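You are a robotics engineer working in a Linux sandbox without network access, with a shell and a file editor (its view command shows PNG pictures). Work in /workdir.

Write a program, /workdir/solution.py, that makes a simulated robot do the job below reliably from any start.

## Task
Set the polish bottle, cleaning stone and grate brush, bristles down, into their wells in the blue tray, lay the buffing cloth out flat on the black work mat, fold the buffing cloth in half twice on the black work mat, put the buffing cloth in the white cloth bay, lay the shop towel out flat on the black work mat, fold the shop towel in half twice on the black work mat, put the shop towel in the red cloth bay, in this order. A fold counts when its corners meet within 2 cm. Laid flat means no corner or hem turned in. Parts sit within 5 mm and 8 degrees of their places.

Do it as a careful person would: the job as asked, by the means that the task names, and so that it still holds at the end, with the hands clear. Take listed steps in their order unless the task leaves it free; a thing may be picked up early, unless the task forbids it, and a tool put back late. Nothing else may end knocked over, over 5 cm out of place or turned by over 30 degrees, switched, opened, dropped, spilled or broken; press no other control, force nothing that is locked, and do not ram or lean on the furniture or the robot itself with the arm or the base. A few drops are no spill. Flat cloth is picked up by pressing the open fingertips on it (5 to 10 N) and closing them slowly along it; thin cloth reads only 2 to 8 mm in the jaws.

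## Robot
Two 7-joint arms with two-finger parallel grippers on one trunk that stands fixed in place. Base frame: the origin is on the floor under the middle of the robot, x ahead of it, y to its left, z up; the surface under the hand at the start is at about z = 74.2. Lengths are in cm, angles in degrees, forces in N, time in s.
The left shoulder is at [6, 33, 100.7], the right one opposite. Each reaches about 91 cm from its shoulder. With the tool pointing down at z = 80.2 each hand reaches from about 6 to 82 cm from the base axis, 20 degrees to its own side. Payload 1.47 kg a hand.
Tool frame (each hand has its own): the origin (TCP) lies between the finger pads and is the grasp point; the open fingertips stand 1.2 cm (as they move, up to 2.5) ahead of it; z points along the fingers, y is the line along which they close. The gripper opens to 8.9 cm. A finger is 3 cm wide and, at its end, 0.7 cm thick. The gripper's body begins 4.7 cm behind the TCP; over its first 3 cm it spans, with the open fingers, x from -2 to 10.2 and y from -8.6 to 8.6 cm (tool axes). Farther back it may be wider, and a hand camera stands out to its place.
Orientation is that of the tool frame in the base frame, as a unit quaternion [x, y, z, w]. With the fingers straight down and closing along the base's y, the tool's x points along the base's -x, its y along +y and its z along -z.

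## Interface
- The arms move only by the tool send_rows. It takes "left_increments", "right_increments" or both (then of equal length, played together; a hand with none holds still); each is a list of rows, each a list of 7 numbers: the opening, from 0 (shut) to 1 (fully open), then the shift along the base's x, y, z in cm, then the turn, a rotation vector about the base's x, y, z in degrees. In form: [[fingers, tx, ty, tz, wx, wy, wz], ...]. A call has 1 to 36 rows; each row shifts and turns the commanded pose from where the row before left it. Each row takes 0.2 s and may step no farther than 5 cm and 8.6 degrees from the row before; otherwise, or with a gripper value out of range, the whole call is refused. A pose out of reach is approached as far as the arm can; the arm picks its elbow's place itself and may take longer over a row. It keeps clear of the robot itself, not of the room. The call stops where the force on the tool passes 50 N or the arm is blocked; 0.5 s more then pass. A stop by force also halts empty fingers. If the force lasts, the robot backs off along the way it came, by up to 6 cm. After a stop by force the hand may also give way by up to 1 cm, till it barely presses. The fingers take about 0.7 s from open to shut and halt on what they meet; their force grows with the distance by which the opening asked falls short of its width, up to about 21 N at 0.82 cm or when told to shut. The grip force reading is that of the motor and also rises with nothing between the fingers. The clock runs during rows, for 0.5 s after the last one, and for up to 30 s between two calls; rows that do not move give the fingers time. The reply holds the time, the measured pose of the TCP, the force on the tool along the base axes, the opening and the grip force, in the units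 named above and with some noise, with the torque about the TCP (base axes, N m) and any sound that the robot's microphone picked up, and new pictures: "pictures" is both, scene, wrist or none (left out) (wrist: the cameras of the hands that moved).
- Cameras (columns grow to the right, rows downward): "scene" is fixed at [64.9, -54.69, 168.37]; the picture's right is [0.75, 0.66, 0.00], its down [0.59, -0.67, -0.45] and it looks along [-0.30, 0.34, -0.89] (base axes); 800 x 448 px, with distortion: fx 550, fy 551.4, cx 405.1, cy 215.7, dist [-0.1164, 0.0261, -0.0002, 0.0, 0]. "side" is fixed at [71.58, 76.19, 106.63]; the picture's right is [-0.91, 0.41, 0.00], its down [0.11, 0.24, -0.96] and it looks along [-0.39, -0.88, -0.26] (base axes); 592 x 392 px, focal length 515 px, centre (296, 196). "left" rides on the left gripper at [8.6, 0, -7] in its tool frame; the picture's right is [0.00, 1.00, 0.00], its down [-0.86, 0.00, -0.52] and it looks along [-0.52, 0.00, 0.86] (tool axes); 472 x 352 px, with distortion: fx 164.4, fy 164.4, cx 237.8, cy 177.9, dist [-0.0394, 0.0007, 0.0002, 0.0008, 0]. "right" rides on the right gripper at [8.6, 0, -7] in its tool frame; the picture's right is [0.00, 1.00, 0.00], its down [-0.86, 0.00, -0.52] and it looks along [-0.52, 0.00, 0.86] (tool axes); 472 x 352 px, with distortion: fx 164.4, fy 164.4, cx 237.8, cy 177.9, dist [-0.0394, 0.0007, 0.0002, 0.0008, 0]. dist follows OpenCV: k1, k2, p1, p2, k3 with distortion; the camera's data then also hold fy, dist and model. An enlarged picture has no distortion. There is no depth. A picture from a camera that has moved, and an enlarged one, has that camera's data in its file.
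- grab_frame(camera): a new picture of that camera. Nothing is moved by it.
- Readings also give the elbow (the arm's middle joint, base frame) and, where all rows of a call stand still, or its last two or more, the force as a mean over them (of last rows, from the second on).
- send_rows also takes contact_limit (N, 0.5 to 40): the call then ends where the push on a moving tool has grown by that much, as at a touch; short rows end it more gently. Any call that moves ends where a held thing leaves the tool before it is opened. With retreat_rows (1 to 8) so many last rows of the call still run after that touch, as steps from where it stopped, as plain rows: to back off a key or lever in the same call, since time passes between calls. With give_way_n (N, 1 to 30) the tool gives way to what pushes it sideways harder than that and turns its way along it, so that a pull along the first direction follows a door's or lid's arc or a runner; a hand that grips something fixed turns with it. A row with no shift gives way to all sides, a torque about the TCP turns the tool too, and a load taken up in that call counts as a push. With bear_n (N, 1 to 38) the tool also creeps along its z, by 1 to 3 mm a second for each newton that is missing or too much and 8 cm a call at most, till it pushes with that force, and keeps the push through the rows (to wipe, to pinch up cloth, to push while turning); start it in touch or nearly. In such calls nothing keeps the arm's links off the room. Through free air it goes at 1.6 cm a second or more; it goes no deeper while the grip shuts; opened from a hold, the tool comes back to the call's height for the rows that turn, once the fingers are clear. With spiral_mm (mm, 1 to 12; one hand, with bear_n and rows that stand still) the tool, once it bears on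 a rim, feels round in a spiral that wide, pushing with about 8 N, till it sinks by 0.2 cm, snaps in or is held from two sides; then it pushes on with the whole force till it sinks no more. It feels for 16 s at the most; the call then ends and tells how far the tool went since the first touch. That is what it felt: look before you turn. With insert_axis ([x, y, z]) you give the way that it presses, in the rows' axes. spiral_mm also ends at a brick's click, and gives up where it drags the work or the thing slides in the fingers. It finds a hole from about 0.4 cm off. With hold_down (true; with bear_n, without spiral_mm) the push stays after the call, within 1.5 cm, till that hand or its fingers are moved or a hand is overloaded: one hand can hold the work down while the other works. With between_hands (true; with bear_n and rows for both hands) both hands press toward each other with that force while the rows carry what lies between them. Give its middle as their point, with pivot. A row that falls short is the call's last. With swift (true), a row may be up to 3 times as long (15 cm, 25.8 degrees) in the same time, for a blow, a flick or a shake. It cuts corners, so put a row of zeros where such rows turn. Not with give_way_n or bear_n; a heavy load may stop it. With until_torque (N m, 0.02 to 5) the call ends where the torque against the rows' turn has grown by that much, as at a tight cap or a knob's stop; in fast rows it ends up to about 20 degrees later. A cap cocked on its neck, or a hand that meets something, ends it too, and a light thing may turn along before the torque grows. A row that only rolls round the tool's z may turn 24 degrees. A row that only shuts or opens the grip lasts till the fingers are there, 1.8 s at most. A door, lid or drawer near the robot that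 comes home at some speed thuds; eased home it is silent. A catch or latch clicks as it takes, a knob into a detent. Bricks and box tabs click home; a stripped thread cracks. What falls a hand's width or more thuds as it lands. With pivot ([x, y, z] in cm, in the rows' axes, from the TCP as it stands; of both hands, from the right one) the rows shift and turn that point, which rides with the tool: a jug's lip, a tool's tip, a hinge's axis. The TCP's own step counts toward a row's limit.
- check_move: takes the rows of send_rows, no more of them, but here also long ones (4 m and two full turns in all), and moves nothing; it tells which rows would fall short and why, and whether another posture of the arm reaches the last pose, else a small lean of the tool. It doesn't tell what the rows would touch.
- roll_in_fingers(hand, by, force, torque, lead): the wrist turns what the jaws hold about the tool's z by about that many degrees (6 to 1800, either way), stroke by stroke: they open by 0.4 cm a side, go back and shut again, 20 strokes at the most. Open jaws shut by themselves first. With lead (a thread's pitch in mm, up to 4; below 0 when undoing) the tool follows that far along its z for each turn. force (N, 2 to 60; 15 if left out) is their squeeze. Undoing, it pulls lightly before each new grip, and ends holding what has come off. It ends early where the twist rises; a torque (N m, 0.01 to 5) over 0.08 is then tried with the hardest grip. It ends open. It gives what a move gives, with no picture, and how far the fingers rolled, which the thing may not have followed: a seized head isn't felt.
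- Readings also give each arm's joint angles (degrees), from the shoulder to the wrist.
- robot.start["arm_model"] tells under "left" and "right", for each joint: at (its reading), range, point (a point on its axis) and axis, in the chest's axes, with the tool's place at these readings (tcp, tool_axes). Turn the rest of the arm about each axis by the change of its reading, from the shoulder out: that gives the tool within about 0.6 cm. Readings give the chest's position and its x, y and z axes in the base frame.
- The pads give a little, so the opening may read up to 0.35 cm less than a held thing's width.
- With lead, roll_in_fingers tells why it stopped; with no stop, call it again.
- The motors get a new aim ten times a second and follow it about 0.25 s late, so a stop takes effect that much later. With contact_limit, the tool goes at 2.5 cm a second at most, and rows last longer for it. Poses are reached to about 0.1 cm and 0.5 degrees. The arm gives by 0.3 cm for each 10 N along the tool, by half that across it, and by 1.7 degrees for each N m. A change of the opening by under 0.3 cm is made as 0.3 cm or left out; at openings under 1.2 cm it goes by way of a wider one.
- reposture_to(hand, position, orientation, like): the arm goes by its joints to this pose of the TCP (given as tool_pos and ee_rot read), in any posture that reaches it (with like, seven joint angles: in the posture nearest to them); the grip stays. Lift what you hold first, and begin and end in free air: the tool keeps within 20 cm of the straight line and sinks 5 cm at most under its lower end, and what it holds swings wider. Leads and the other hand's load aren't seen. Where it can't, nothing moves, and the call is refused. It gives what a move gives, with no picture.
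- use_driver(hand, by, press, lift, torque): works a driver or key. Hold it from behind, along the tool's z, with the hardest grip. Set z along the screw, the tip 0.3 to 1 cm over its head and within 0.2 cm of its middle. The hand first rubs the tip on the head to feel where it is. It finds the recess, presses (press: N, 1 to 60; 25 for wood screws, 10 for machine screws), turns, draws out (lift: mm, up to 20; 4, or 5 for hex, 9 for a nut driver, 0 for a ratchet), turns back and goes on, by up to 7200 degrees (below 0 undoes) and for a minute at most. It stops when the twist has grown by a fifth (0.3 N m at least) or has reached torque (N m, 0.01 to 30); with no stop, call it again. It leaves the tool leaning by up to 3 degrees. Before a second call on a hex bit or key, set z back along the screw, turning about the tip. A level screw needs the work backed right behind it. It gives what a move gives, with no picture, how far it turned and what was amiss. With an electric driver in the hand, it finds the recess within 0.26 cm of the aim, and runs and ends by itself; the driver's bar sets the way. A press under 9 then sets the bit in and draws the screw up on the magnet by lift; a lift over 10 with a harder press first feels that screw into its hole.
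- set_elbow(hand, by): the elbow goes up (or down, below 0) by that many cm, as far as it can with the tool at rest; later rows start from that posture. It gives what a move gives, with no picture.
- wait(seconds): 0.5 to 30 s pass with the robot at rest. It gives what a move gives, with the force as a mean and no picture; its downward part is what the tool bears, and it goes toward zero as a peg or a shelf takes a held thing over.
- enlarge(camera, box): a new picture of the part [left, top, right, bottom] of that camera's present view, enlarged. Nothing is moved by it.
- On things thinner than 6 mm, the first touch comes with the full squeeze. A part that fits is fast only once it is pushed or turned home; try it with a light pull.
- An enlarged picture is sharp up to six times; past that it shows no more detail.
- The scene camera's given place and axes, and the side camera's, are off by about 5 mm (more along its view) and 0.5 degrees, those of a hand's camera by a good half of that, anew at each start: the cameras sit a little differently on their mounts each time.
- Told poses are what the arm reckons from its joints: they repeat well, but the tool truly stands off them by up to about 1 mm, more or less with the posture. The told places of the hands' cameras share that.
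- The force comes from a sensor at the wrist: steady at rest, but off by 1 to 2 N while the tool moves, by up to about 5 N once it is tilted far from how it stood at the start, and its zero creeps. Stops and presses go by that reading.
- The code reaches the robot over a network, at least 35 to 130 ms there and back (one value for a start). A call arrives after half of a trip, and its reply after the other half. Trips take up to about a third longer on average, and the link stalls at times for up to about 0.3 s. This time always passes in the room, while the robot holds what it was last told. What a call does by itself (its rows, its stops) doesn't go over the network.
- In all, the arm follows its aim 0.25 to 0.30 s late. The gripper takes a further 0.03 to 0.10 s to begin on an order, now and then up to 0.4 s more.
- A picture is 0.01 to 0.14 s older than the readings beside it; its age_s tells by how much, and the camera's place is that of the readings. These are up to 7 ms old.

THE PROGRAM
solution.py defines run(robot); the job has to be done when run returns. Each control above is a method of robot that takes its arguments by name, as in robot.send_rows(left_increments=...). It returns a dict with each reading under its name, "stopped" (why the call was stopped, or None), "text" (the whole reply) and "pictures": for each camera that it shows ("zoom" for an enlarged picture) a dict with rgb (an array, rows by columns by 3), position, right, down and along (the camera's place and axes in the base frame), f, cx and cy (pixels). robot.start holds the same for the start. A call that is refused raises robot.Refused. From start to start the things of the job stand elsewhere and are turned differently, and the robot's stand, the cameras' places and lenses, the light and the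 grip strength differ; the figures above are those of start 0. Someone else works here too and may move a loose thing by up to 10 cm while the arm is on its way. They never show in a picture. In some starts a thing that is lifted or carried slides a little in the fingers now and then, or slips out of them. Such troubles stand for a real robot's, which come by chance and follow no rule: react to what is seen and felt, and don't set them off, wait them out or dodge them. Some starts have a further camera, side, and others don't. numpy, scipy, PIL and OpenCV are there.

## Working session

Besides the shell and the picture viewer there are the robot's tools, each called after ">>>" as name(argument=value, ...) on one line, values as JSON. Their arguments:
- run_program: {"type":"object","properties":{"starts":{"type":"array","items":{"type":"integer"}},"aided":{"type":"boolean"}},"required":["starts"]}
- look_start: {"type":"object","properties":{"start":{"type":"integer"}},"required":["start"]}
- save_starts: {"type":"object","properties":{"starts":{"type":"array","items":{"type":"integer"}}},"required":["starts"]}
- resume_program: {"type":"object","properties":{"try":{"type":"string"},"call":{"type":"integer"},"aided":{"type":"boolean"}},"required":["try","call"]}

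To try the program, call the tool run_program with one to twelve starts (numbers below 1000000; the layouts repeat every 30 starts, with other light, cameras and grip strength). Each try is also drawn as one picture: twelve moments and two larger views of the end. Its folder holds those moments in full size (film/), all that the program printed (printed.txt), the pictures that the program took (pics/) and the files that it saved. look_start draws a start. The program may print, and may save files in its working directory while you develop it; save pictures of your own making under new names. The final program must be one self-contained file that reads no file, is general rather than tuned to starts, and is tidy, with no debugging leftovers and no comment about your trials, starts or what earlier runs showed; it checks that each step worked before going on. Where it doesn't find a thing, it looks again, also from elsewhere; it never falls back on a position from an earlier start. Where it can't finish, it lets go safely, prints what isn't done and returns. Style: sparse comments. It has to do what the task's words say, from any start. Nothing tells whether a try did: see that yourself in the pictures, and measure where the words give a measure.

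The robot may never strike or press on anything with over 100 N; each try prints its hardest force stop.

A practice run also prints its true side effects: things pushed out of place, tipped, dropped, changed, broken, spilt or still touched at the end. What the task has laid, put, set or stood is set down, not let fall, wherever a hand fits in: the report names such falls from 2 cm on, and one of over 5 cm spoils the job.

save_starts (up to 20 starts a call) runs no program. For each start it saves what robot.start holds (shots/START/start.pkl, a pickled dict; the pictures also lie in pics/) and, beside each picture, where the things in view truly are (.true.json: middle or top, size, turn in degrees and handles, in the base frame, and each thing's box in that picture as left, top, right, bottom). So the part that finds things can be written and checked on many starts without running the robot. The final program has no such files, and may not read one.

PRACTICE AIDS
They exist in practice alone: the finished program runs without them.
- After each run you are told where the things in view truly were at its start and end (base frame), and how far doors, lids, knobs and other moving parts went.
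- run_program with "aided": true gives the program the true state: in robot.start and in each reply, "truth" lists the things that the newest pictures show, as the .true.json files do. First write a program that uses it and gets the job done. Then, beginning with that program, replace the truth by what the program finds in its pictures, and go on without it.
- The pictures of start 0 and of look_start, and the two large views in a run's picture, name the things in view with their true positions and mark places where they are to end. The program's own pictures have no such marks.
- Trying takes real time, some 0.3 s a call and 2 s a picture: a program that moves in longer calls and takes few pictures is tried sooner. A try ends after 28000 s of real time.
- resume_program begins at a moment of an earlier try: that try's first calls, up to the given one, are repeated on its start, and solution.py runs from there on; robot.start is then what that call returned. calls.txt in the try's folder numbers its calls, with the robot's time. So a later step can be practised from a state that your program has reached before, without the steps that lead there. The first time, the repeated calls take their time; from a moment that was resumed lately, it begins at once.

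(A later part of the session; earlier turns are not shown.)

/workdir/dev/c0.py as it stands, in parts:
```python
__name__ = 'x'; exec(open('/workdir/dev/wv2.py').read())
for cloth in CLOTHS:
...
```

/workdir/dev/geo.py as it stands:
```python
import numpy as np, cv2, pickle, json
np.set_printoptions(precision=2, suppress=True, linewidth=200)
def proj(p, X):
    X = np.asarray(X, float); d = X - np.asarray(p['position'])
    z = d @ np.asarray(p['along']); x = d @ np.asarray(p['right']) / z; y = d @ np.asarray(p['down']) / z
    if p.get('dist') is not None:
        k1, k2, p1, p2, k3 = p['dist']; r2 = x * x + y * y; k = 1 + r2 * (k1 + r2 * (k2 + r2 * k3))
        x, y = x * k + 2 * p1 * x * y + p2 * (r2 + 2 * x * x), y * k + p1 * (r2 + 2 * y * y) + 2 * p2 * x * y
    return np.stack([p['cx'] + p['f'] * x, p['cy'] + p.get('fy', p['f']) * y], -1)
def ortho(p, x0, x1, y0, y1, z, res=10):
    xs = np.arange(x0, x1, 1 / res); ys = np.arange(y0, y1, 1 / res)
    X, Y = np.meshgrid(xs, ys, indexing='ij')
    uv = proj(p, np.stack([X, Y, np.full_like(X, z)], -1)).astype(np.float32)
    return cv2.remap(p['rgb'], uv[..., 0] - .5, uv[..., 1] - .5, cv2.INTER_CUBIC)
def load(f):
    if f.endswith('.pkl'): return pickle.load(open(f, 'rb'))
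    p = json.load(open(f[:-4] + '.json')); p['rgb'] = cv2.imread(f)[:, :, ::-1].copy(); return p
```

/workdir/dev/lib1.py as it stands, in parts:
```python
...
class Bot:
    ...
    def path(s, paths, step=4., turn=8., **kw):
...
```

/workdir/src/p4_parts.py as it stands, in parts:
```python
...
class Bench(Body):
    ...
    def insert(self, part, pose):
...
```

View /workdir/view/m.png

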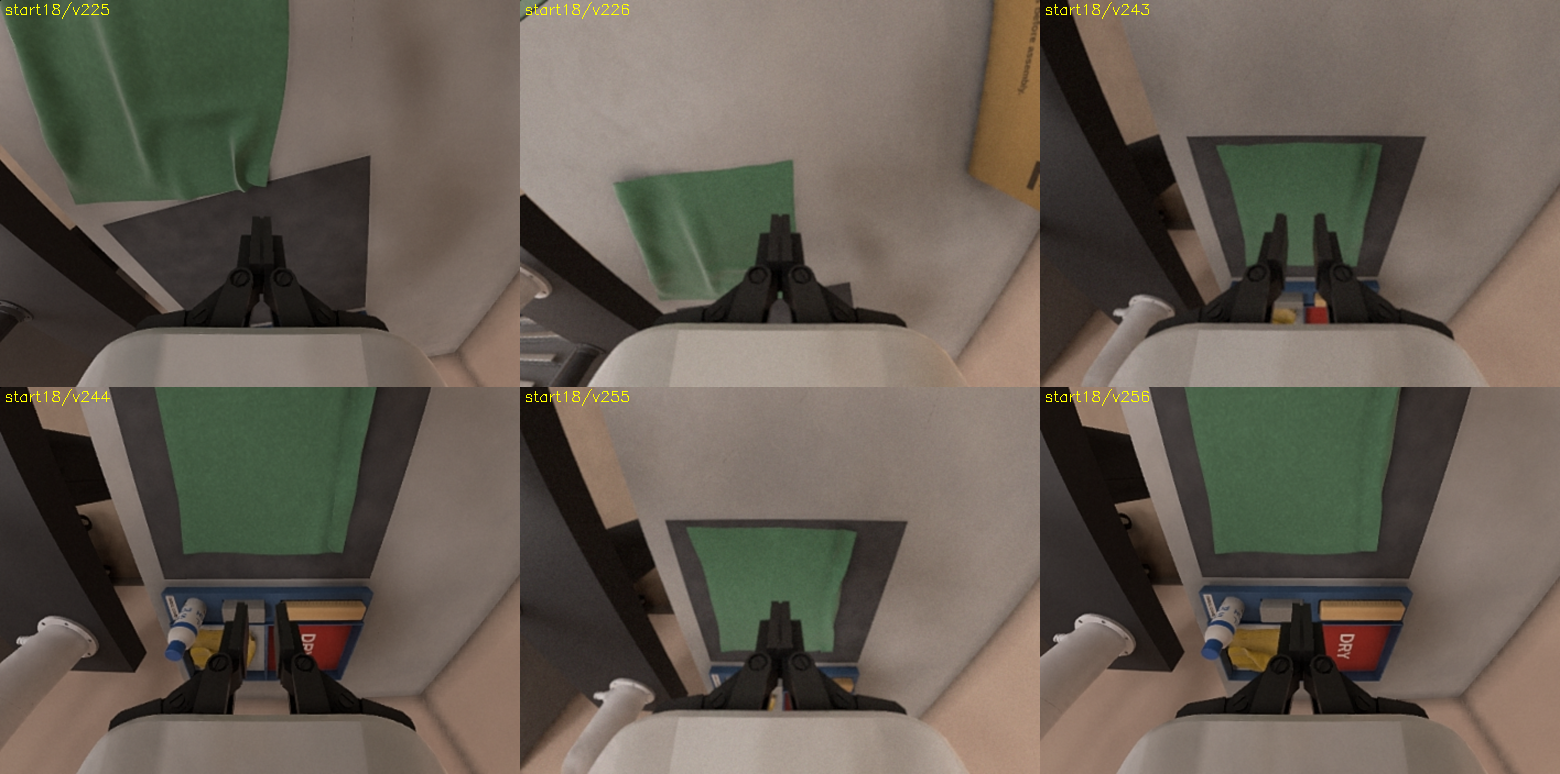

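```bash
cd /workdir; ls runs/104_start0 | grep -v '^v[0-9]' ; grep -n '^ *26[2-4]\b' runs/104_start0/calls.txt | cut -c1-600; grep -n '^ *43[1-2]\b' runs/104_start25/calls.txt | cut -c1-600; ls runs/104_start25/film; grep -h 'scoop (' -A5 runs/104_start{3,12,17}/log.txt | grep ' l \[' | cut -c1-170
```

```text
calls.txt
film
film.png
log.txt
pics
printed.txt
solution.py
262:262 462.5 s send_rows
263:263 465.8 s send_rows
264:264 466.5 s send_rows
431:431 790.0 s send_rows
432:432 791.6 s send_rows
00_0s.png
01_42s.png
02_70s.png
03_113s.png
04_158s.png
05_204s.png
06_293s.png
07_365s.png
08_511s.png
09_706s.png
10_784s.png
11_881s.png
   #374 t659.2 send  l [44.95 27.05 92.18] F[0.5, 0.1, 0.1] op 0.0 gf 22.2 ey 30 j7 92 J[-18, -12, 26, 137, 7] 
   #330 t571.4 send  l [38.56 27.11 92.21] F[-0.4, -0.5, -0.1] op 0.0 gf 15.6 ey 30 j7 96 J[-9, -26, 18, 148, 10] 
   #173 t320.7 send  l [39.46 16.03 92.09] F[0.3, -0.1, 0.3] op 0.0 gf 22.2 ey 30 j7 108 J[-3, -17, 29, 140, 10] 
```

View /workdir/runs/104_start25/film/10_784s.png

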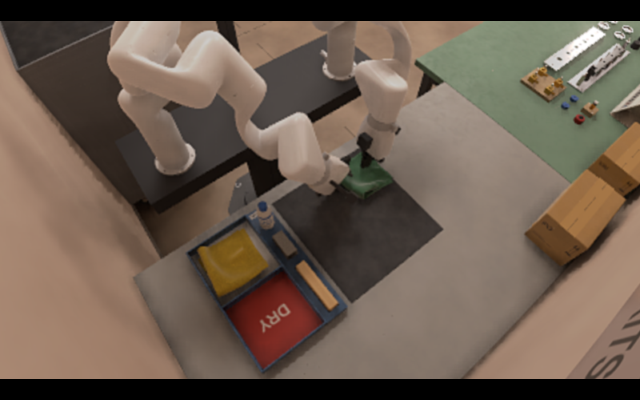

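```bash
cd /workdir; awk '/^pack \(shop/{f=1} f' runs/104_start25/log.txt | grep -v '^ -> fit\|^STATE' | grep -A22 '^lift_packet' | cut -c1-200 | tail -24
```

```text
--
lift_packet ([area 194 corners [[37.6, 2.1], [53.1, 1.1], [54.2, 14.6], [40.0, 16.5]] sides [15.56 13.58 14.31 14.6 ] gaps [1.01 0.97 0.59 0.84]])
aim ([area 194 corners [[37.6, 2.1], [53.1, 1.1], [54.2, 14.6], [40.0, 16.5]] sides [15.56 13.58 14.31 14.6 ] gaps [1.01 0.97 0.59 0.84]] )
   #448 t817.7 send  r [43.73  3.06 85.98] F[-0.2, 0.3, -0.3] op 1.78 gf 0.1 ey -24 j7 49 J[40, 17, 4, 114, -2] 
   #449 look right
 -> aim {right:[[43.62  2.02] yaw -184]}
   #450 t821.2 send  r [43.46  1.97 77.9 ] F[-0.1, 0.2, -0.6] op 4.51 gf 0.0 ey -27 j7 -29 J[16, 22, 24, 130, 74] 
   #451 t824.2 send  l [44.66 16.68 85.95] F[0.4, 1.3, -0.1] op 1.81 gf 0.1 ey 31 j7 108 J[-10, 0, 33, 136, 0] 
   #452 t826.1 send  l [44.34 12.26 77.53] F[-0.1, 1.1, -0.5] op 0.0 gf 17.1 ey 32 j7 102 J[-8, 15, 33, 140, 8] 
   #453 t827.1 send {'bear_n': 3, 'hold_down': True} l [44.36 12.27 77.37] F[-0.1, 0.9, 0.5] op 0.0 gf 16.7 ey 32 j7 102 J[-8, 15, 33, 140, 8] 
   #454 t828.4 send {'bear_n': 12, 'hold_down': True} l [44.39 12.22 77.18] F[-3.8, 3.5, 12.7] op 0.0 gf 16.9 ey 32 j7 103 J[-8, 16, 32, 140, 7] 
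scoop ([[43.62  2.02] yaw -184])
   #455 t832.4 send  r [43.64  2.91 77.08] F[0.1, 0.2, -0.3] op 1.26 gf 0.3 ey -26 j7 -28 J[17, 25, 24, 129, 74] 
   #456 t833.8 send  r [43.69  2.73 77.03] F[0.0, 2.7, 2.5] op 0.44 gf 21.0 ey -26 j7 -30 J[16, 25, 25, 129, 75] 
RESULT   hook closed op 0.44 0.0 gf 21.0
   #457 t836.1 send  l [45.3  27.09 92.33] F[0.1, 1.2, -0.1] op 0.0 gf 16.8 ey 30 j7 89 J[-18, -12, 26, 136, 7] 
TAG 
   #458 look right
      true [[39.8,15.5,74.3],[40.0,13.8,75.1],[39.8,15.1,74.5],[40.8,16.6,74.7]] d [1.9 1.4 1.8 1.5 0.4 2.9] open 0.25 top 77.7
RESULT green scooped #458 c0 [39.8,15.5,74.3] rel [[0.2,-1.7,0.8],[0.0,-0.4,0.2],[1.0,1.1,0.4]] max 2.9 xy 2.9
   #459 t839.1 send  l [42.06 38.01 98.04] F[-0.1, 1.2, -0.3] op 0.0 gf 16.5 ey 32 j7 -9 J[-12, -21, 3, 136, 2] 
   #460 t843.3 send  r [ 44.41  12.47 103.78] F[-0.1, 0.1, -0.6] op 0.37 gf 20.4 ey -20 j7 53 J[53, 25, -4, 72, 1] 
   #461 t844.2 send  r [ 44.42  12.5  103.84] F[-0.3, 0.0, -0.4] op 0.37 gf 20.8 ey -20 j7 53 J[53, 25, -4, 72, 1] 
   #462 t848.4 send  r [ 64.45 -33.94 103.97] F[-0.1, 0.0, -0.7] op 0.37 gf 21.1 ey -29 j7 82 J[22, 24, -31, 76, 12] 
```

```bash
cd /workdir; cp src/p6_cloth.py dev/p6_104.py; cp src/p4_parts.py dev/p4_104.py; cp src/p2_things.py dev/p2_104.py
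grep -l "tilt 9[0-9]\|tilt 8[5-9]" runs/*/log.txt 2>/dev/null | head -20; ls -lt dev/*.py | awk '{print $8,$9,$5}' | tr '\n' ';' | cut -c1-3000
```

```text
runs/049_start9/log.txt
runs/050_start13/log.txt
runs/050_start2/log.txt
runs/050_start9/log.txt
runs/052_start14/log.txt
runs/098_start21/log.txt
runs/104_start6/log.txt
21:04 dev/p2_104.py 2845;21:04 dev/p4_104.py 18357;21:04 dev/p6_104.py 29514;20:56 dev/ch.py 1407;20:09 dev/mock.py 2607;20:08 dev/r8.py 2575;20:08 dev/p5_103.py 5004;20:08 dev/p6_103.py 29459;20:07 dev/sp.py 1138;20:06 dev/by.py 1267;20:06 dev/ol.py 1444;20:02 dev/cm.py 1320;19:49 dev/a3.py 2101;18:57 dev/p6_101.py 28579;18:47 dev/a2.py 1385;18:30 dev/a1.py 284;18:30 dev/states.py 951;18:30 dev/p6_099.py 28775;18:28 dev/thing.py 365;17:26 dev/p6_098.py 26803;17:23 dev/c0.py 690;17:21 dev/le2.py 1253;17:21 dev/le.py 876;17:20 dev/cu2.py 1226;17:15 dev/cu.py 1318;17:14 dev/wv2.py 1600;17:08 dev/tb.py 1681;16:40 dev/r7.py 2442;16:40 dev/p5_097.py 3825;16:40 dev/p6_097.py 23669;16:37 dev/wv.py 2433;16:36 dev/cr.py 1504;16:28 dev/cl.py 1782;16:01 dev/r6.py 2479;16:01 dev/p6_096.py 23563;15:29 dev/r5.py 1989;15:29 dev/p6_092.py 16480;15:25 dev/rf.py 863;15:18 dev/z4.py 2293;15:10 dev/z3.py 2070;14:45 dev/r4.py 1724;14:40 dev/z2.py 438;14:31 dev/z1.py 460;14:22 dev/y9.py 447;14:22 dev/dbg.py 7110;14:19 dev/y8.py 1427;14:14 dev/y7.py 2342;14:08 dev/y6.py 1416;14:04 dev/y5.py 2372;14:00 dev/y4.py 1455;13:54 dev/y3.py 1549;13:45 dev/y2.py 1682;13:42 dev/y1.py 1616;13:10 dev/x4.py 439;13:10 dev/r3.py 1104;12:42 dev/tw.py 1059;12:23 dev/p6_hang.py 13469;11:51 dev/x7.py 1231;11:46 dev/x9.py 1106;11:39 dev/x8.py 1042;11:24 dev/x6.py 936;11:19 dev/x5.py 1100;11:13 dev/p6_old.py 13348;11:05 dev/x3.py 824;11:02 dev/x2.py 1008;10:54 dev/x1.py 365;10:38 dev/sv.py 1761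;10:25 dev/r1.py 740;10:25 dev/t7.py 805;10:01 dev/t6.py 474;09:52 dev/ey.py 500;09:38 dev/r2.py 965;09:35 dev/pv.py 1691;09:23 dev/t5.py 803;09:22 dev/t4.py 989;09:22 dev/vt.py 1466;09:22 dev/t3.py 2487;09:21 dev/t2.py 1358;09:17 dev/pk.py 734;09:14 dev/e29.py 2700;09:07 dev/e28.py 530;09:04 dev/e27.py 1541;09:03 dev/ov.py 939;08:58 dev/e26.py 400;08:52 dev/e24.py 1083;08:45 dev/e25.py 1784;08:35 dev/e22.py 1631;08:32 dev/lib1.py 23334;08:27 dev/e23.py 681;08:17 dev/e18.py 542;08:11 dev/e20.py 388;08:05 dev/e21.py 1167;08:00 dev/e15.py 105;07:58 dev/e19.py 1186;07:52 dev/e17.py 410;07:49 dev/e16.py 583;07:39 dev/e14.py 1476;07:32 dev/e13.py 1426;07:30 dev/e12.py 1063;07:27 dev/e11.py 847;07:20 dev/e10.py 1693;07:14 dev/e9.py 1112;07:11 dev/e8.py 1000;07:07 dev/e7.py 634;07:00 dev/e6.py 504;06:57 dev/e5.py 1344;06:50 dev/e4.py 801;06:45 dev/e3.py 481;06:42 dev/e2.py 74;06:40 dev/t1.py 537;06:40 dev/geo.py 1101;06:40 dev/mt.py 722;06:39 dev/e1.py 1412;06:39 dev/lib0.py 3399;06:38 dev/summ2.py 963;06:37 dev/mont.py 400;06:37 dev/summ.py 570;
```

```bash
cd /workdir; for f in y1 y3 y5 y7 z3 z4 a3; do echo "## $f"; cat dev/$f.py | cut -c1-260; done | head -170
```

```text
## y1
def body(b, cloth, flat):
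    WATCH[0] = cloth.name; tr(b); tag(b, cloth, 'fold1'); c = true(cloth)
    def prof():
        b.fly({'left': (vec(c[0][0] + 2, c[0][1] + 9, 80), 90 + 180), 'right': (vec(c[1][0] + 2, c[1][1] + 12, 84), -90)}, 84) if 0 else None
        peek(b, c[0] + (2, 0, .5), 5); tr(b)
    prof()
    # long press at the left corner
    x = c[0][0]; yl, yr = c[0][1] - 1.5, c[1][1] + 1.7
    b.fly({'left': (vec(x + 1.5, yl, 84), 270), 'right': (vec(x + 2, yr, 84), -90)}, 86)
    z0 = MAT + finger_reach(0) + .15
    b.go('left', dict(width=0, rows=4), dict(to=vec(x + 1.3, yl, z0 + 1.6)), dict(to=vec(x + .5, yl, z0 + .1), rows=4))
    b.go('left', dict(rows=4), bear_n=6, hold_down=True)
    b.robot.wait(seconds=20); b.now = b.robot.wait(seconds=1)
    b.go('left', dict(by=UP, rows=2), dict(z=84), may_empty=True); tr(b); tag(b, cloth, 'longpress'); prof()
    # reverse bend at the right corner
    w = 3.0; z0 = MAT + finger_reach(w) + .2; xe = true(cloth)[2][0] - .5; xc = xe + .55 + w / 2
    b.go('right', dict(width=w, rows=4), dict(to=vec(xc + 1, yr, z0 + 1.6)), dict(to=vec(xc, yr, z0 + .1), rows=4))
    b.go('right', dict(rows=3), bear_n=5); tr(b); tag(b, cloth, 'pressed')
    b.go('right', dict(by=vec(.45, 0, 0), width=w - .9, rows=3), dict(rows=2), bear_n=5); tr(b); tag(b, cloth, 'bent'); zoom(b, 'right', (150, 90, 322, 220))
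    b.go('right', dict(by=vec(-.45, 0, 0), width=w, rows=3), dict(rows=2), bear_n=5); tr(b); tag(b, cloth, 'unbent')
    b.go('right', dict(by=UP, rows=2), dict(z=80), may_empty=True); tr(b); tag(b, cloth, 'off'); zoom(b, 'right', (130, 40, 342, 200))
## y3
BITES[4] = 4.2
def body(b, cloth, flat, FLIPPED=False):
    sheet = b.inspect(cloth); rel(b, cloth, 'fold2')
    self = b; P = vec(sheet.centre, 75.5)
    self.park('left')
    diag = unit(sheet.outs[0] + sheet.outs[1]); twist = 0 if FLIPPED else -20
    out = toward(bearing(diag) + twist); yaw = bearing(out) + (-90 if FLIPPED else 90)
    self.pinch(self.aim(cloth, sheet, lambda s: {'right': Grip(s.edge(s.corners[1] - diag * 2.5, out), out, yaw, 4)}))
    rel(b, cloth, 'pinched'); peek(b, P, 11)
    self.go('right', *[dict(by=vec(-diag * back, up), lean=(0, 0)) for back, up in ((1.5, 5), (4, 5.5), (6, 4.5), (3.5, 3), (0, 4))], step=2); rel(b, cloth, 'lift')
    peek(b, b.place('right') - 10 * UP, 18)
    bay, outward = self.in_tray(cloth.bay)[:2], self.tray.axes[:2, :2] @ unit(vec(np.sign(cloth.bay[0]), -1))
    self.last_seen = bay
    self.go('right', dict(z=107), dict(to=vec(max(bay[0], 40), bay[1] - 2, 107), yaw=bearing(self.tray.axes[:, 0]) - 225 + twist), step=3); rel(b, cloth, 'over')
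    for s, z, lean in ((12, 103, 15), (16.5, 99, 30), (15.5, 95, 30), (7, 90, 30), (0, 85, 30), (-5, 80.8, 30), (-9, 77.8, 30)):
        self.go('right', dict(to=vec(bay + outward * s, z), lean=outward * lean), step=1.5)
        if z < 91: rel(b, cloth, 'slide')
    self.go('right', dict(by=vec(-outward * .8, .3), width=2.4, rows=2), dict(by=vec(-outward, 2), rows=3), dict(by=3 * UP), dict(z=92, lean=(0, 0)), may_empty=True)
    b.fly({'right': (vec(b.last_seen, 92), -180)}); zoom(b, 'right', (120, 60, 352, 232)); rel(b, cloth, 'bay')
## y5
def crease(b, sheet, side, yaw, hand='right', marks=(.5, .15, .85), thick=.3):
    out = sheet.outs[side]; touch = MAT + finger_reach(0)
    edges = [sheet.edge(sheet.corners[side] + leftward(out) * m * sheet.sides[side], out) for m in marks]
    b.fly({hand: (vec(edges[0] - out * 2.5, 84), yaw)}, 84); b.go(hand, dict(width=0, rows=4))
    for e in edges:
        b.go(hand, dict(to=vec(e - out * 2.6, touch + 3.2)), dict(to=vec(e - out * 2.4, touch + 1.2), rows=3), dict(to=vec(e - out * 1.4, touch + thick + .4), rows=3), dict(to=vec(e - out * .3, touch + thick + .1), rows=3))
        b.go(hand, dict(rows=3), bear_n=8); log('TAG crease', b.place(hand)[2] - touch)
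        b.go(hand, dict(by=3 * UP, rows=3), may_empty=True)
def body(b, cloth, flat, FROM_HEM=6):
    sheet = b.inspect(cloth); rel(b, cloth, 'fold2'); log('SHEET', short(sheet))
    self = b; P = vec(sheet.centre, 75.5)
    self.park('left')
    crease(b, sheet, 0, 0, marks=(.45, .2, .68, .9)); rel(b, cloth, 'creased'); b.go('right', dict(z=90)); peek(b, P, 11)
    sheet = b.inspect(cloth); log('SHEET', short(sheet)); self.park('left')
    out = sheet.outs[0]; far = leftward(out); aside = FROM_HEM - 7
    place = sheet.corners[NEAR_LEFT] + far * FROM_HEM + out * 13
    self.pinch(self.aim(cloth, sheet, lambda s: {'right': Grip(s.edge(place, out), out, bearing(out) - 90 * np.sign(cloth.bay[0]), 4)}))
    rel(b, cloth, 'pinched'); peek(b, P, 11); zoom(b, 'right', (150, 90, 322, 220))
    self.go('right', *[dict(by=vec(-out * back, up), lean=(0, 0)) for back, up in ((1.5, 4.5), (3.5, 4), (4, 2.5), (1, 4))], step=2); rel(b, cloth, 'lift')
    peek(b, b.place('right') - 8 * UP, 14)
    bay, outward = self.in_tray(cloth.bay)[:2], self.tray.axes[:2, 0] * np.sign(cloth.bay[0])
    self.last_seen = bay; bay = bay + leftward(-outward) * aside
    self.go('right', dict(z=103), dict(to=vec(max(bay[0], 40), bay[1] + 4, 103), yaw=bearing(self.tray.axes[:, 0]) - 270), step=3); rel(b, cloth, 'over')
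    self.go('right', *[dict(to=vec(bay + outward * s, z), lean=outward * lean) for s, z, lean in SLIDE_IN], step=1.5)
    self.go('right', dict(by=vec(-outward * .8, .3), width=2.4, rows=2), dict(by=vec(-outward, 2), rows=3), dict(by=3 * UP), dict(z=92, lean=(0, 0)), may_empty=True)
    b.fly({'right': (vec(b.last_seen, 92), -180)}); zoom(b, 'right', (120, 60, 352, 232)); rel(b, cloth, 'bay')
## y7
def scoop_station(edge, out, yaw, inward, width, lean=35, above=0):
    _, across, along = tool_axes(yaw, -out * lean).T
    pad = vec(edge - out * inward, MAT + .7 * np.sin(np.radians(lean)) + .05 + above)
    return dict(to=pad - along * finger_reach(width) - across * np.sign(across[:2] @ out) * width / 2, yaw=yaw, lean=-out * lean, width=width)
def body(b, cloth, flat):
    sheet = b.inspect(cloth); rel(b, cloth, 'fold2')
    self = b; P = vec(sheet.centre, 75.5)
    self.park('left')
    out = sheet.outs[0]; far = leftward(out); aside = FROM_HEM - 7
    place = sheet.corners[NEAR_LEFT] + far * FROM_HEM + out * 13
    g = self.aim(cloth, sheet, lambda s: {'right': Grip(s.edge(place, out), out, bearing(out) - 90 * np.sign(cloth.bay[0]), 4)})['right']
    S = lambda *a, **k: scoop_station(g.edge, g.out, g.yaw, *a, lean=LEAN, **k)
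    b.go('right', S(-1, 4.5, above=5), S(-.8, 4.5, above=.6), dict(S(-.6, 4.5), rows=3), dict(S(IN, 4.5), rows=6), dict(rows=1)); zoom(b, 'right', (150, 90, 322, 220)); rel(b, cloth, 'under')
    b.go('right', *[S(IN + .3 * k / 8, w) for k, w in enumerate(np.linspace(4.5, 1.3, 9))], dict(rows=1)); zoom(b, 'right', (150, 90, 322, 220))
    b.go('right', dict(S(IN + .3, .4), width=0)); b.go('right', dict(rows=2))
    rel(b, cloth, 'pinched'); zoom(b, 'right', (150, 90, 322, 220))
    self.go('right', *[dict(by=vec(-out * back, up), lean=-out * lean) for back, up, lean in ((1.5, 4.5, 20), (3.5, 4.5, 5), (4, 3, 0), (1, 4.5, 0))], step=2); rel(b, cloth, 'lift')
    peek(b, b.place('right') - 8 * UP, 14)
    bay, outward = self.in_tray(cloth.bay)[:2], self.tray.axes[:2, 0] * np.sign(cloth.bay[0])
    self.last_seen = bay; bay = bay + leftward(-outward) * aside - outward * .7
    self.go('right', dict(z=104), dict(to=vec(max(bay[0], 40), bay[1] + 4, 104), yaw=bearing(self.tray.axes[:, 0]) - 270), step=3); rel(b, cloth, 'over')
    self.go('right', *[dict(to=vec(bay + outward * (s + (z > 80) * 1.2), z + (z > 80) * 1.), lean=outward * lean) for s, z, lean in SLIDE_IN], step=1.5)
    self.go('right', dict(by=vec(-outward * .8, .3), width=2.4, rows=2), dict(by=vec(-outward, 2), rows=3), dict(by=3 * UP), dict(z=92, lean=(0, 0)), may_empty=True)
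    b.fly({'right': (vec(b.last_seen, 92), -180)}); zoom(b, 'right', (120, 60, 352, 232)); rel(b, cloth, 'bay')
FROM_HEM, IN, LEAN = 6, 1.5, 35
## z3
def cs(b, cloth, what, h):
    tr(b, h=h); c = true(cloth); k = (1, 2) if h == 'right' else (0, 3)
    log('RESULT', cloth.tint, what, '#%d' % CALLS[0], 'hand', b.place(h).round(2), 'op', b.opening(h), 'F', b.force(h), 'bot', c[k[0]], 'top', c[k[1]])
def trial(b, cloth, sheet, h, bite, pre=0, steps=True):
    self = b; k = 0 if h == 'right' else 2
    out = sheet.outs[k]; far = leftward(out) * (1 if h == 'right' else -1); start = sheet.corners[NEAR_RIGHT if h == 'right' else NEAR_LEFT] + far * .5
    yaw = bearing(far) + (0 if h == 'right' else 360 * 0)
    b.park(HANDS[h == 'left'])
    BITES[2] = bite
    grips = self.aim(cloth, sheet, lambda s: {h: Grip(s.edge(start + far * END_INSET, out), out, yaw, 2)}); g = grips[h]
    Z = lambda: zoom(b, h, (170, 130, 302, 230))
    cs(b, cloth, 'before', h)
    if pre:
        S = lambda w, up: dict(to=vec(g.edge - out * (bite - w / 2), MAT + .2 + finger_reach(w) + up), yaw=yaw, lean=(0, 0), width=w)
        w = bite - .55
        b.go(h, S(w, 4), S(w, 1.3), dict(S(w, .1), rows=3), dict(rows=1))
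        b.go(h, dict(rows=3), dict(by=vec(-out * pre / 2, 0), width=w - pre, rows=5), bear_n=6, may_empty=True); Z(); cs(b, cloth, 'pre', h)
        b.go(h, dict(by=UP * 1.5, rows=2), dict(by=UP * 2), may_empty=True); Z(); cs(b, cloth, 'pre off', h)
    self.move({h: [g.station(g.widths[0], above) for above in (4, .8)] for h, g in grips.items()})
    self.move({h: [dict(g.station(g.widths[0], .25), rows=2), dict(rows=1)] for h, g in grips.items()})
    S = g.sweep()
    for part in ((S[:7], S[7:]) if steps else (S,)):
        self.move({h: part}, bear_n=6, may_empty=True); Z(); cs(b, cloth, 'sweep', h)
    self.move({h: [dict(by=-.22 * self.axes(h)[:, 2], rows=2)] for h in grips}, may_empty=True)
    self.move({h: [dict(width=0)] for h in grips}); b.go(h, dict(rows=2))
    b.go(h, dict(by=vec(-out, 3)), step=2); Z(); cs(b, cloth, 'up', h)
    b.go(h, dict(by=vec(out, -2.5)), step=2); b.slip_off([h])
def body(b, cloth, flat):
    sheet = b.inspect(cloth)
    for a in TRIALS: trial(b, cloth, sheet, *a)
## z4
def cs(b, cloth, what, h):
    zoom(b, h, (170, 130, 302, 230)); tr(b, h=h); c = true(cloth); k = (1, 2) if h == 'right' else (0, 3)
    log('RESULT', cloth.tint, what, '#%d' % CALLS[0], 'hand', b.place(h).round(2), 'op', b.opening(h), 'F', b.force(h), 'bot', c[k[0]], 'upper', c[k[1]])
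def pose(g, width, angle, inward, height, finger=1):
    lean = -g.out * angle
    _, across, along = tool_axes(g.yaw, lean).T
    place = vec(g.edge - g.out * inward, MAT + height) - along * finger_reach(width) + finger * across * np.sign(across[:2] @ g.out) * width / 2
    return dict(to=place, yaw=g.yaw, lean=lean, width=width)
def steps(S): return [dict(by=b['to'] - a['to'], lean=b['lean'], width=b['width']) for a, b in zip(S, S[1:])]
def trial(b, cloth, sheet, h, bite, way):
    self = b; k = 0 if h == 'right' else 2
    out = sheet.outs[k]; far = leftward(out) * (1 if h == 'right' else -1); start = sheet.corners[NEAR_RIGHT if h == 'right' else NEAR_LEFT] + far * .5
    yaw = bearing(far)
    b.park(HANDS[h == 'left'])
    g = self.aim(cloth, sheet, lambda s: {h: Grip(s.edge(start + far * END_INSET, out), out, yaw, 2)})[h]
    S = [pose(g, w, a, bite, .09 + .7 * np.sin(np.radians(max(-a, 0)))) for w, a in way]
    b.go(h, dict(S[0], z=S[0]['to'][2] + 4), dict(S[0], z=S[0]['to'][2] + .8), dict(S[0], z=S[0]['to'][2] + .25, rows=3), dict(rows=1))
    R = steps(S); n = len(R)
    for part in ([dict(rows=3)] + R[:n - 6], R[n - 6:n - 4], R[n - 4:]):
        self.move({h: part}, bear_n=6, may_empty=True); cs(b, cloth, 'sweep', h)
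    w = way[-1][0]; s = bite - w
    b.go(h, pose(g, w, 6, s, .4, -1), pose(g, w - .4, 6, s, .4, -1), pose(g, w - .8, 6, s, .4, -1), pose(g, .6, 6, s, .4, -1), may_empty=True); cs(b, cloth, 'meet', h)
    self.move({h: [dict(width=0)]}); b.go(h, dict(rows=2))
    b.go(h, dict(by=vec(-out, 3)), step=2); cs(b, cloth, 'up', h)
    b.go(h, dict(by=vec(out, -2.5)), step=2); b.slip_off([h])
def body(b, cloth, flat):
    sheet = b.inspect(cloth)
    for a in TRIALS: trial(b, cloth, sheet, *a)
A = [(4.6, 2), (4.2, 2.2), (3.8, 2.4), (3.4, 2.6), (3.05, 2.6), (3.05, -2), (2.7, -8), (2.35, -10), (2.35, -4), (2.0, 0), (1.7, 4)]
B = [(3.2, 2.5), (2.8, 2.5), (2.4, 2.5), (2.0, 2.5), (1.65, 2.5), (1.65, -5), (1.3, -12), (1.3, -16), (1.3, -10), (1.0, -4), (1.0, 3)]
## a3
def body(b):
    self = b
    sheet = b.inspect(); STEP(b, 'fold2', sheet); b.park('left')
    out = sheet.outs[0]
    base = [true(b.cloth)]
    def note(tag, pic=False):
        tr(b); c = true(b.cloth); d = c - base[0]
        log('RESULT', tag, *[f'({-d[k, :2] @ out:.1f},{-d[k, :2] @ leftward(out):.1f},{d[k, 2]:.1f})' for k in (0, 3, 2, 1)], 'op', b.opening('right'), 'FL', b.force('left').round(1), 'FR', b.force('right').round(1))
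        if pic: peek(b, b.place('right') + vec(0, 4, -2), 8, 'side' if 'side' in b.robot.start.get('pictures', {}) else 'scene')
    for n, V in enumerate(TRIALS):
        base[0] = true(b.cloth); log('RESULT trial', V)
        place = sheet.corners[NEAR_LEFT] + leftward(out) * SCOOP_FROM_HEM + out * 13
```

```bash
cd /workdir; cat dev/a3.py | tail -14; grep RESULT runs/103_start18/log.txt | cut -c1-200; ls runs/103_start18 | tr '\n' ' '; python3 dev/ch.py yellow 104 | cut -c1-230;  python3 dev/ch.py green 104 | cut -c1-230
```

```text
        grip = self.aim(sheet, lambda s: {'right': Grip(s.edge(place, out), out, bearing(out) + 90)})['right']
        self.go('right', grip.under(-1, 4.5, 5), grip.under(-.8, 4.5, .6), dict(grip.under(-.6, 4.5), rows=3))
        pin, yaw = sheet.edge(place, -out) + out * V.get('at', 3.9), bearing(out) + 360
        self.fly({'left': (vec(pin - out * 5, 86), yaw)}, 88)
        self.press({'left': ([(pin, 1.2), (pin, .3)], yaw)}, None, 4, out * 12, hold_down=True)
        if V['pin'] > 3: self.move({'left': [dict(rows=3)]}, bear_n=V['pin'], hold_down=True, may_empty=True)
        note('pinned')
        self.go('right', dict(grip.under(1.5, 4.5), rows=6), dict(rows=1), may_empty=True); note('under', n == 0)
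        for k, (depth, width, above) in enumerate(V['way']):
            self.go('right', dict(grip.under(depth, width, above), rows=4), dict(rows=1), may_empty=True); note(f'w{width}', n == 0)
        self.go('right', dict(width=0), may_empty=True); note('shut', n == 0)
        self.go('left', dict(by=.6 * UP, rows=2), dict(by=vec(-out, 3)), dict(by=vec(-out * 14, 12), lean=(0, 0)), may_empty=True); note('unpinned')
        self.go('right', dict(grip.under(1.8, 3), rows=4), dict(grip.under(-1, 4.5), rows=4), grip.under(-1, 4.5, 5), dict(z=88, lean=(0, 0)), may_empty=True); note('released')
        sheet = b.inspect(); b.park('left')
RESULT variant {'flip': 1, 'bite': 3.4}
RESULT yellow fold2 #3 c0 [35.8,15.1,74.3] rel [[0.2,-0.4,1.3],[0.0,0.2,1.1],[0.4,-0.3,0.2]] max 1.4 xy 0.6
RESULT   seen area 184 sides [14.9 13.9 14.2 13.5] gaps [0.5 0.8 1.3 0.4] corners [[34.5,1.8],[49.3,0.9],[50.1,14.8],[35.9,15.2]]
RESULT trial {'pin': 3, 'way': [(1.65, 2.6, 0), (1.75, 1.8, 0), (1.8, 1.3, 0), (1.8, 0.8, 0)]}
RESULT pinned (0.0,0.0,0.0) (0.0,0.0,0.0) (0.0,0.0,0.0) (0.0,0.0,0.0) op 4.48 FL [-0.5  0.   0. ] FR [0.4 0.2 0.2]
RESULT under (0.0,0.0,0.0) (0.0,0.0,0.0) (-0.1,-0.0,0.0) (0.0,0.0,0.0) op 4.51 FL [-0.7  0.4  2.3] FR [0.2 0.4 0.4]
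RESULT w2.6 (0.0,0.0,0.0) (0.0,0.0,0.0) (-0.1,-0.0,0.0) (0.0,0.0,0.0) op 2.55 FL [-0.6  0.4  2.5] FR [0.4 0.2 0.2]
RESULT w1.8 (0.0,0.0,0.0) (0.0,0.0,0.0) (0.0,0.0,0.0) (0.0,0.0,0.0) op 1.71 FL [-0.6  0.4  2.4] FR [0.3 0.1 0.5]
RESULT w1.3 (0.0,0.0,0.0) (0.0,0.0,0.0) (0.0,0.0,0.0) (0.0,0.0,0.0) op 1.05 FL [-0.6  0.2  2.4] FR [0.2 0.2 0.6]
RESULT w0.8 (0.0,0.0,0.0) (0.0,0.0,0.0) (0.0,0.0,0.0) (-0.3,-0.0,0.1) op 0.73 FL [-1.2 -0.4  3.4] FR [0.4 1.1 0.8]
RESULT shut (0.0,0.0,0.0) (0.0,0.0,0.0) (0.0,0.0,0.0) (-0.5,-0.1,0.3) op 0.28 FL [-0.8 -1.3  2.8] FR [0.  2.5 0.2]
RESULT unpinned (0.0,0.0,0.0) (0.1,-0.1,0.0) (0.1,0.0,0.0) (-0.7,0.0,0.1) op 0.28 FL [-0.5  0.  -0.2] FR [0.2 0.  0.1]
RESULT released (0.0,0.0,0.0) (0.2,-0.1,0.0) (0.2,0.0,0.0) (-0.7,0.1,0.1) op 4.51 FL [-0.5  0.2 -0.4] FR [0.3 0.3 0. ]
RESULT trial {'pin': 12, 'at': 5, 'way': [(1.65, 2.6, 0), (1.8, 1.3, 0), (1.8, 0.8, 0)]}
RESULT pinned (0.0,0.0,0.0) (0.0,0.0,0.0) (-0.1,-0.1,-0.1) (0.0,-0.2,0.0) op 4.48 FL [-3.2  2.5 13.9] FR [-0.1  0.5  0.3]
RESULT under (0.0,0.0,0.0) (0.0,0.0,0.0) (-0.1,-0.1,-0.1) (0.0,-0.3,0.0) op 4.48 FL [-3.5  3.9 12.1] FR [-0.4 -3.9  0.1]
RESULT w2.6 (0.0,0.0,0.0) (0.0,0.0,0.0) (-0.1,-0.1,-0.1) (0.0,-0.2,0.0) op 2.55 FL [-2.8  2.2 11.8] FR [-0.2  0.2  0.7]
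RESULT w1.3 (0.0,0.0,0.0) (0.0,0.0,0.0) (-0.1,-0.1,-0.1) (0.0,-0.2,0.0) op 1.23 FL [-2.1  1.9 11.4] FR [-0.3  0.1  0.5]
RESULT w0.8 (0.0,0.0,0.0) (0.0,0.0,0.0) (-0.1,-0.1,-0.1) (0.0,-0.3,0.0) op 0.84 FL [-2.   1.8 11.1] FR [0.  0.2 0.4]
RESULT shut (0.0,0.0,0.0) (0.0,0.0,0.0) (-0.1,-0.1,-0.1) (0.0,-0.2,0.0) op 0.35 FL [-2.1  1.8 11.1] FR [0.2 1.  3.5]
RESULT unpinned (0.0,0.0,0.0) (0.0,0.0,0.0) (-0.1,-0.1,0.0) (-0.1,-0.0,-0.1) op 0.35 FL [-0.6 -0.2 -0.4] FR [0.  0.5 3.4]
RESULT released (0.1,0.0,0.0) (0.1,0.0,0.0) (0.1,-0.1,0.0) (0.1,0.0,-0.1) op 4.48 FL [-0.4 -0.1 -0.2] FR [-0.3 -0.1  0. ]
RESULT trial {'pin': 12, 'at': 5, 'way': [(2.2, 4, 0), (2.6, 3.5, 1.2), (2.6, 1.3, 1.2)]}
RESULT pinned (0.0,0.0,0.0) (0.0,0.0,0.0) (0.0,-0.1,0.0) (-0.1,-0.2,0.1) op 4.48 FL [-3.9  3.3 14.1] FR [-0.2  0.4  0.1]
RESULT under (0.0,0.0,0.0) (0.0,0.0,0.0) (0.0,-0.1,0.0) (-0.1,-0.2,0.0) op 4.44 FL [-1.4  2.3  7.5] FR [-0.4 -1.7 -2.2]
RESULT w4 (0.0,0.0,0.0) (0.0,-0.1,0.0) (-0.1,-0.1,0.0) (0.0,-0.2,0.0) op 4.09 FL [-4.   4.3 13.4] FR [-0.3 -3.4 -2.8]
RESULT w3.5 (-0.0,0.1,0.0) (0.0,0.0,0.0) (0.0,0.0,0.0) (0.1,-0.2,0.0) op 3.6 FL [-2.   3.  13.5] FR [  1.4  -2.6 -13.2]
RESULT w1.3 (0.0,0.0,0.0) (0.0,0.0,0.0) (0.0,0.0,-0.1) (0.1,-0.3,0.0) op 1.29 FL [-2.2  1.7 11.8] FR [0.2 0.3 0.1]
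RESULT shut (0.0,0.0,0.0) (0.0,-0.1,0.0) (0.0,-0.1,-0.1) (0.1,-0.3,0.0) op 0.32 FL [-2.5  1.8 12.7] FR [0.4 0.5 0.2]
RESULT unpinned (-0.0,0.1,0.0) (0.1,0.0,0.0) (0.1,0.0,-0.1) (0.2,-0.1,0.0) op 0.32 FL [-0.5  0.1 -0.4] FR [0.2 0.2 0.4]
RESULT released (-0.0,0.1,0.0) (0.1,-0.1,-0.1) (0.1,-0.1,-0.1) (0.3,-0.1,0.0) op 4.48 FL [-0.6  0.3 -0.4] FR [0.1 0.  0.1]
calls.txt film film.png log.txt pics printed.txt solution.py v002.pkl v003.pkl v006.pkl v012.pkl v014.pkl v015.pkl v016.pkl v018.pkl v019.pkl v021.pkl v022.pkl v024.pkl v025.pkl v027.pkl v028.pkl v030.pkl v031.pkl v033.pkl v035.pkl v038.pkl v039.pkl v043.pkl v049.pkl v051.pkl v053.pkl v055.pkl v057.pkl v059.pkl v061.pkl v063.pkl v066.pkl v067.pkl v070.pkl v076.pkl v078.pkl v080.pkl v082.pkl v084.pkl v086.pkl v088.pkl v090.pkl v093.pkl v094.pkl 104  0 | fol   1,-10   3,0    -2,-3  | sco   1,-21   3,-7   -3,-2  | ove   2,-36   6,-21  -6,-7  | bay -33,-26  -2,-16  -6,-3  [-23 -17  -9]
104  2 | fol  -4,-1    0,12   -4,-19 | sco  -2,-12   0,4    -6,-20 | ove -26,-11 -23,7   -27,-6  | bay -45,-25 -24,6   -12,2   [-14 -11  -3]
104  3 | fol  -4,-3    0,4    -6,-2  | sco  -6,-9   -2,2    -7,-2  | ove  -3,-29  -8,-10 -13,-4  | bay -21,-22 -14,-7   -8,-5  [-25 -18  -8]
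104  4 | fol  -3,1     4,8    -4,-3  | sco  -2,-6    2,9    -6,-2  | ove -28,-10 -22,10  -13,8   | bay -22,-7  -20,16   -6,10  [-37 -30 -16]
104  8 | fol  -3,-10   4,4    -1,-6  | sco  -5,-16   3,0    -1,-6  | ove  -9,-29   0,-13  -4,-9  | bay -18,-21  -7,-7   -4,-7  [-24 -14 -11]
104  9 | fol   4,-3    4,10   -4,-6  | sco   6,-11   3,8    -4,-6  | ove  -7,-30 -11,-9   -4,-8  | bay -29,-35 -25,-7  -12,-8  [-32 -19 -11]
104 12 | fol   1,-4    4,6    -3,0   | sco  -1,-11   2,4    -3,1   | ove  -3,-25 -10,-6   -5,-2  | bay -33,-39 -15,-3   -3,-1  [-22 -15 -10]
104 14 | fol  -5,-4    3,5    -3,-2  | sco  -3,-12   2,6    -4,-1  | ove -30,-15 -27,8   -20,10  | bay -38,-8  -26,10   -9,10  [-27 -16  -8]
104 17 | fol   7,-11   4,3     4,-8  | sco   4,-20   3,-3    3,-7  | ove -12,-28  -9,-12  -1,-13 | bay -48,-26 -16,-8   -3,-9  [-29 -15 -14]
104 18 | fol   3,-8    7,5    -1,-4  | sco   5,-17   7,4    -2,-3  | ove   9,-29  14,-9    4,-4  | bay  -4,-25   9,-8    4,-4  [-28 -20 -16]
104 25 | fol  -4,-5    6,-2    2,1   | sco  -4,-12   2,0     1,3   | ove -18,-24 -14,-7   -8,1   | bay -23,-17 -21,0    -4,2   [-24 -13  -6]
mean   [[-3, -4], [4, 5], [-3, -3]] [[-2, -12], [2, 4], [-3, -2]] [[-9, -28], [-10, -9], [-6, -4]] [[-29, -25], [-16, -7], [-6, -3]]
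sd     [[4, 4], [2, 4], [3, 5]] [[4, 4], [2, 5], [3, 6]] [[12, 8], [12, 9], [8, 7]] [[12, 9], [10, 9], [4, 6]]
104  0 | fol  -1,8     3,12    6,-6  | sco  -1,0     2,11    5,-4  | ove  -6,-22  -7,-6    8,-11 | bay  -9,-17  -9,-2    3,-9  [31 14 19]
104  2 | fol  -2,1    -9,18    4,-1  | sco   0,-13  -7,10    2,0   | ove  -4,-22 -10,3     6,1   | bay -12,-18 -14,7    -3,2   [31 34 15]
104  3 | fol  -3,0    -3,4    -5,3   | sco   7,-22   3,-12  -6,4   | ove  11,-31   3,-21  -5,1   | bay  -1,-24  -1,-16  -9,2   [32 18 18]
104  4 | fol  -3,-12   7,-7   -3,-2  | sco   0,-18   8,-12  -4,-1  | ove  -7,-37   2,-27 -21,0   | bay   3,-34  10,-25 -14,-1  [13  3  7]
104  8 | fol  -6,12   -2,8     3,-4  | sco  -2,-5   -7,13    2,-4  | ove   3,-23  -2,9    11,-14 | bay   5,-20  -8,12   11,-14 [25 24 11]
104  9 | fol  -8,2   -14,20   -3,-1  | sco  -5,-10 -12,12   -4,0   | ove -11,-24 -15,2     1,-3  | bay  -4,-25 -10,1     5,-4  [21 15 13]
104 12 | fol   1,3     1,11   -5,1   | sco   2,-8    1,7    -5,1   | ove  -1,-23 -11,-3  -10,0   | bay  -8,-17 -14,1   -11,0   [31 22 20]
104 14 | fol  -1,-5   -1,0    -7,3   | sco   1,-22  -2,-12  -8,2   | ove  -3,-31  -3,-20 -22,2   | bay   3,-30   3,-19 -18,1   [21  9 19]
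104 17 | fol  -8,6    -9,5    -5,2   | sco  -2,-6  -12,7    -6,2   | ove -24,-10 -36,20  -28,2   | bay -23,-6  -46,25  -15,0   [25  7 22]
104 25 | fol  -1,-15  -1,-1  -10,12  | sco  -2,-17   0,-4  -10,11  | ove  -7,-31   0,-20 -16,4   | bay -10,-26  -2,-15 -17,6   [25 13 22]
mean   [[-2, 2], [-2, 6], [-4, 0]] [[0, -12], [-1, 7], [-4, 0]] [[-5, -24], [-5, -4], [-8, 0]] [[-6, -22], [-8, 0], [-10, 0]]
sd     [[3, 8], [6, 8], [5, 5]] [[3, 7], [6, 10], [5, 4]] [[9, 7], [11, 15], [13, 6]] [[8, 7], [14, 15], [10, 6]]
```

```bash
cd /workdir; grep -n 'look right\|zoom\|RESULT' runs/103_start18/log.txt | sed -n 4,30p | cut -c1-60 | tr '\n' ';'; cat > dev/crop.py <<'E'
import sys; sys.path.insert(0,'/workdir/dev')
from geo import *
# crop.py cols scale l,t,r,b files
cols, k = int(sys.argv[1]), float(sys.argv[2]); l, t, r, b = map(int, sys.argv[3].split(',')); ims = []
for f in sys.argv[4:]:
    im = load(f)['rgb'][t:b, l:r, ::-1]; im = cv2.resize(im, None, fx=k, fy=k, interpolation=cv2.INTER_CUBIC)
    cv2.putText(im, '/'.join(f.split('/')[-2:])[:-4], (4, 14), 0, .45, (0, 255, 255), 1); ims.append(im)
ims += [np.zeros_like(ims[0])] * (-len(ims) % cols)
cv2.imwrite('/workdir/view/m.png', np.vstack([np.hstack(ims[i:i + cols]) for i in range(0, len(ims), cols)]))
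E
cd runs/103_start18; python3 ../../dev/crop.py 4 2.2 150,110,330,250 v012.pkl v014.pkl v018.pkl v021.pkl v024.pkl v027.pkl v030.pkl v033.pkl
```

```text
12:RESULT   seen area 184 sides [14.9 13.9 14.2 13.5] gaps [;15:RESULT trial {'pin': 3, 'way': [(1.65, 2.6, 0), (1.75, 1.;18:   #6 look right;26:   #12 look right;27:RESULT pinned (0.0,0.0,0.0) (0.0,0.0,0.0) (0.0,0.0,0.0) (;30:   #14 look right;32:RESULT under (0.0,0.0,0.0) (0.0,0.0,0.0) (-0.1,-0.0,0.0) ;34:   #16 zoom scene;37:   #18 look right;39:RESULT w2.6 (0.0,0.0,0.0) (0.0,0.0,0.0) (-0.1,-0.0,0.0) (;40:   #19 zoom scene;43:   #21 look right;45:RESULT w1.8 (0.0,0.0,0.0) (0.0,0.0,0.0) (0.0,0.0,0.0) (0.;46:   #22 zoom scene;49:   #24 look right;51:RESULT w1.3 (0.0,0.0,0.0) (0.0,0.0,0.0) (0.0,0.0,0.0) (0.;52:   #25 zoom scene;55:   #27 look right;57:RESULT w0.8 (0.0,0.0,0.0) (0.0,0.0,0.0) (0.0,0.0,0.0) (-0;58:   #28 zoom scene;62:   #30 look right;64:RESULT shut (0.0,0.0,0.0) (0.0,0.0,0.0) (0.0,0.0,0.0) (-0;65:   #31 zoom scene;68:   #33 look right;70:RESULT unpinned (0.0,0.0,0.0) (0.1,-0.1,0.0) (0.1,0.0,0.0;73:   #35 look right;75:RESULT released (0.0,0.0,0.0) (0.2,-0.1,0.0) (0.2,0.0,0.0;
```

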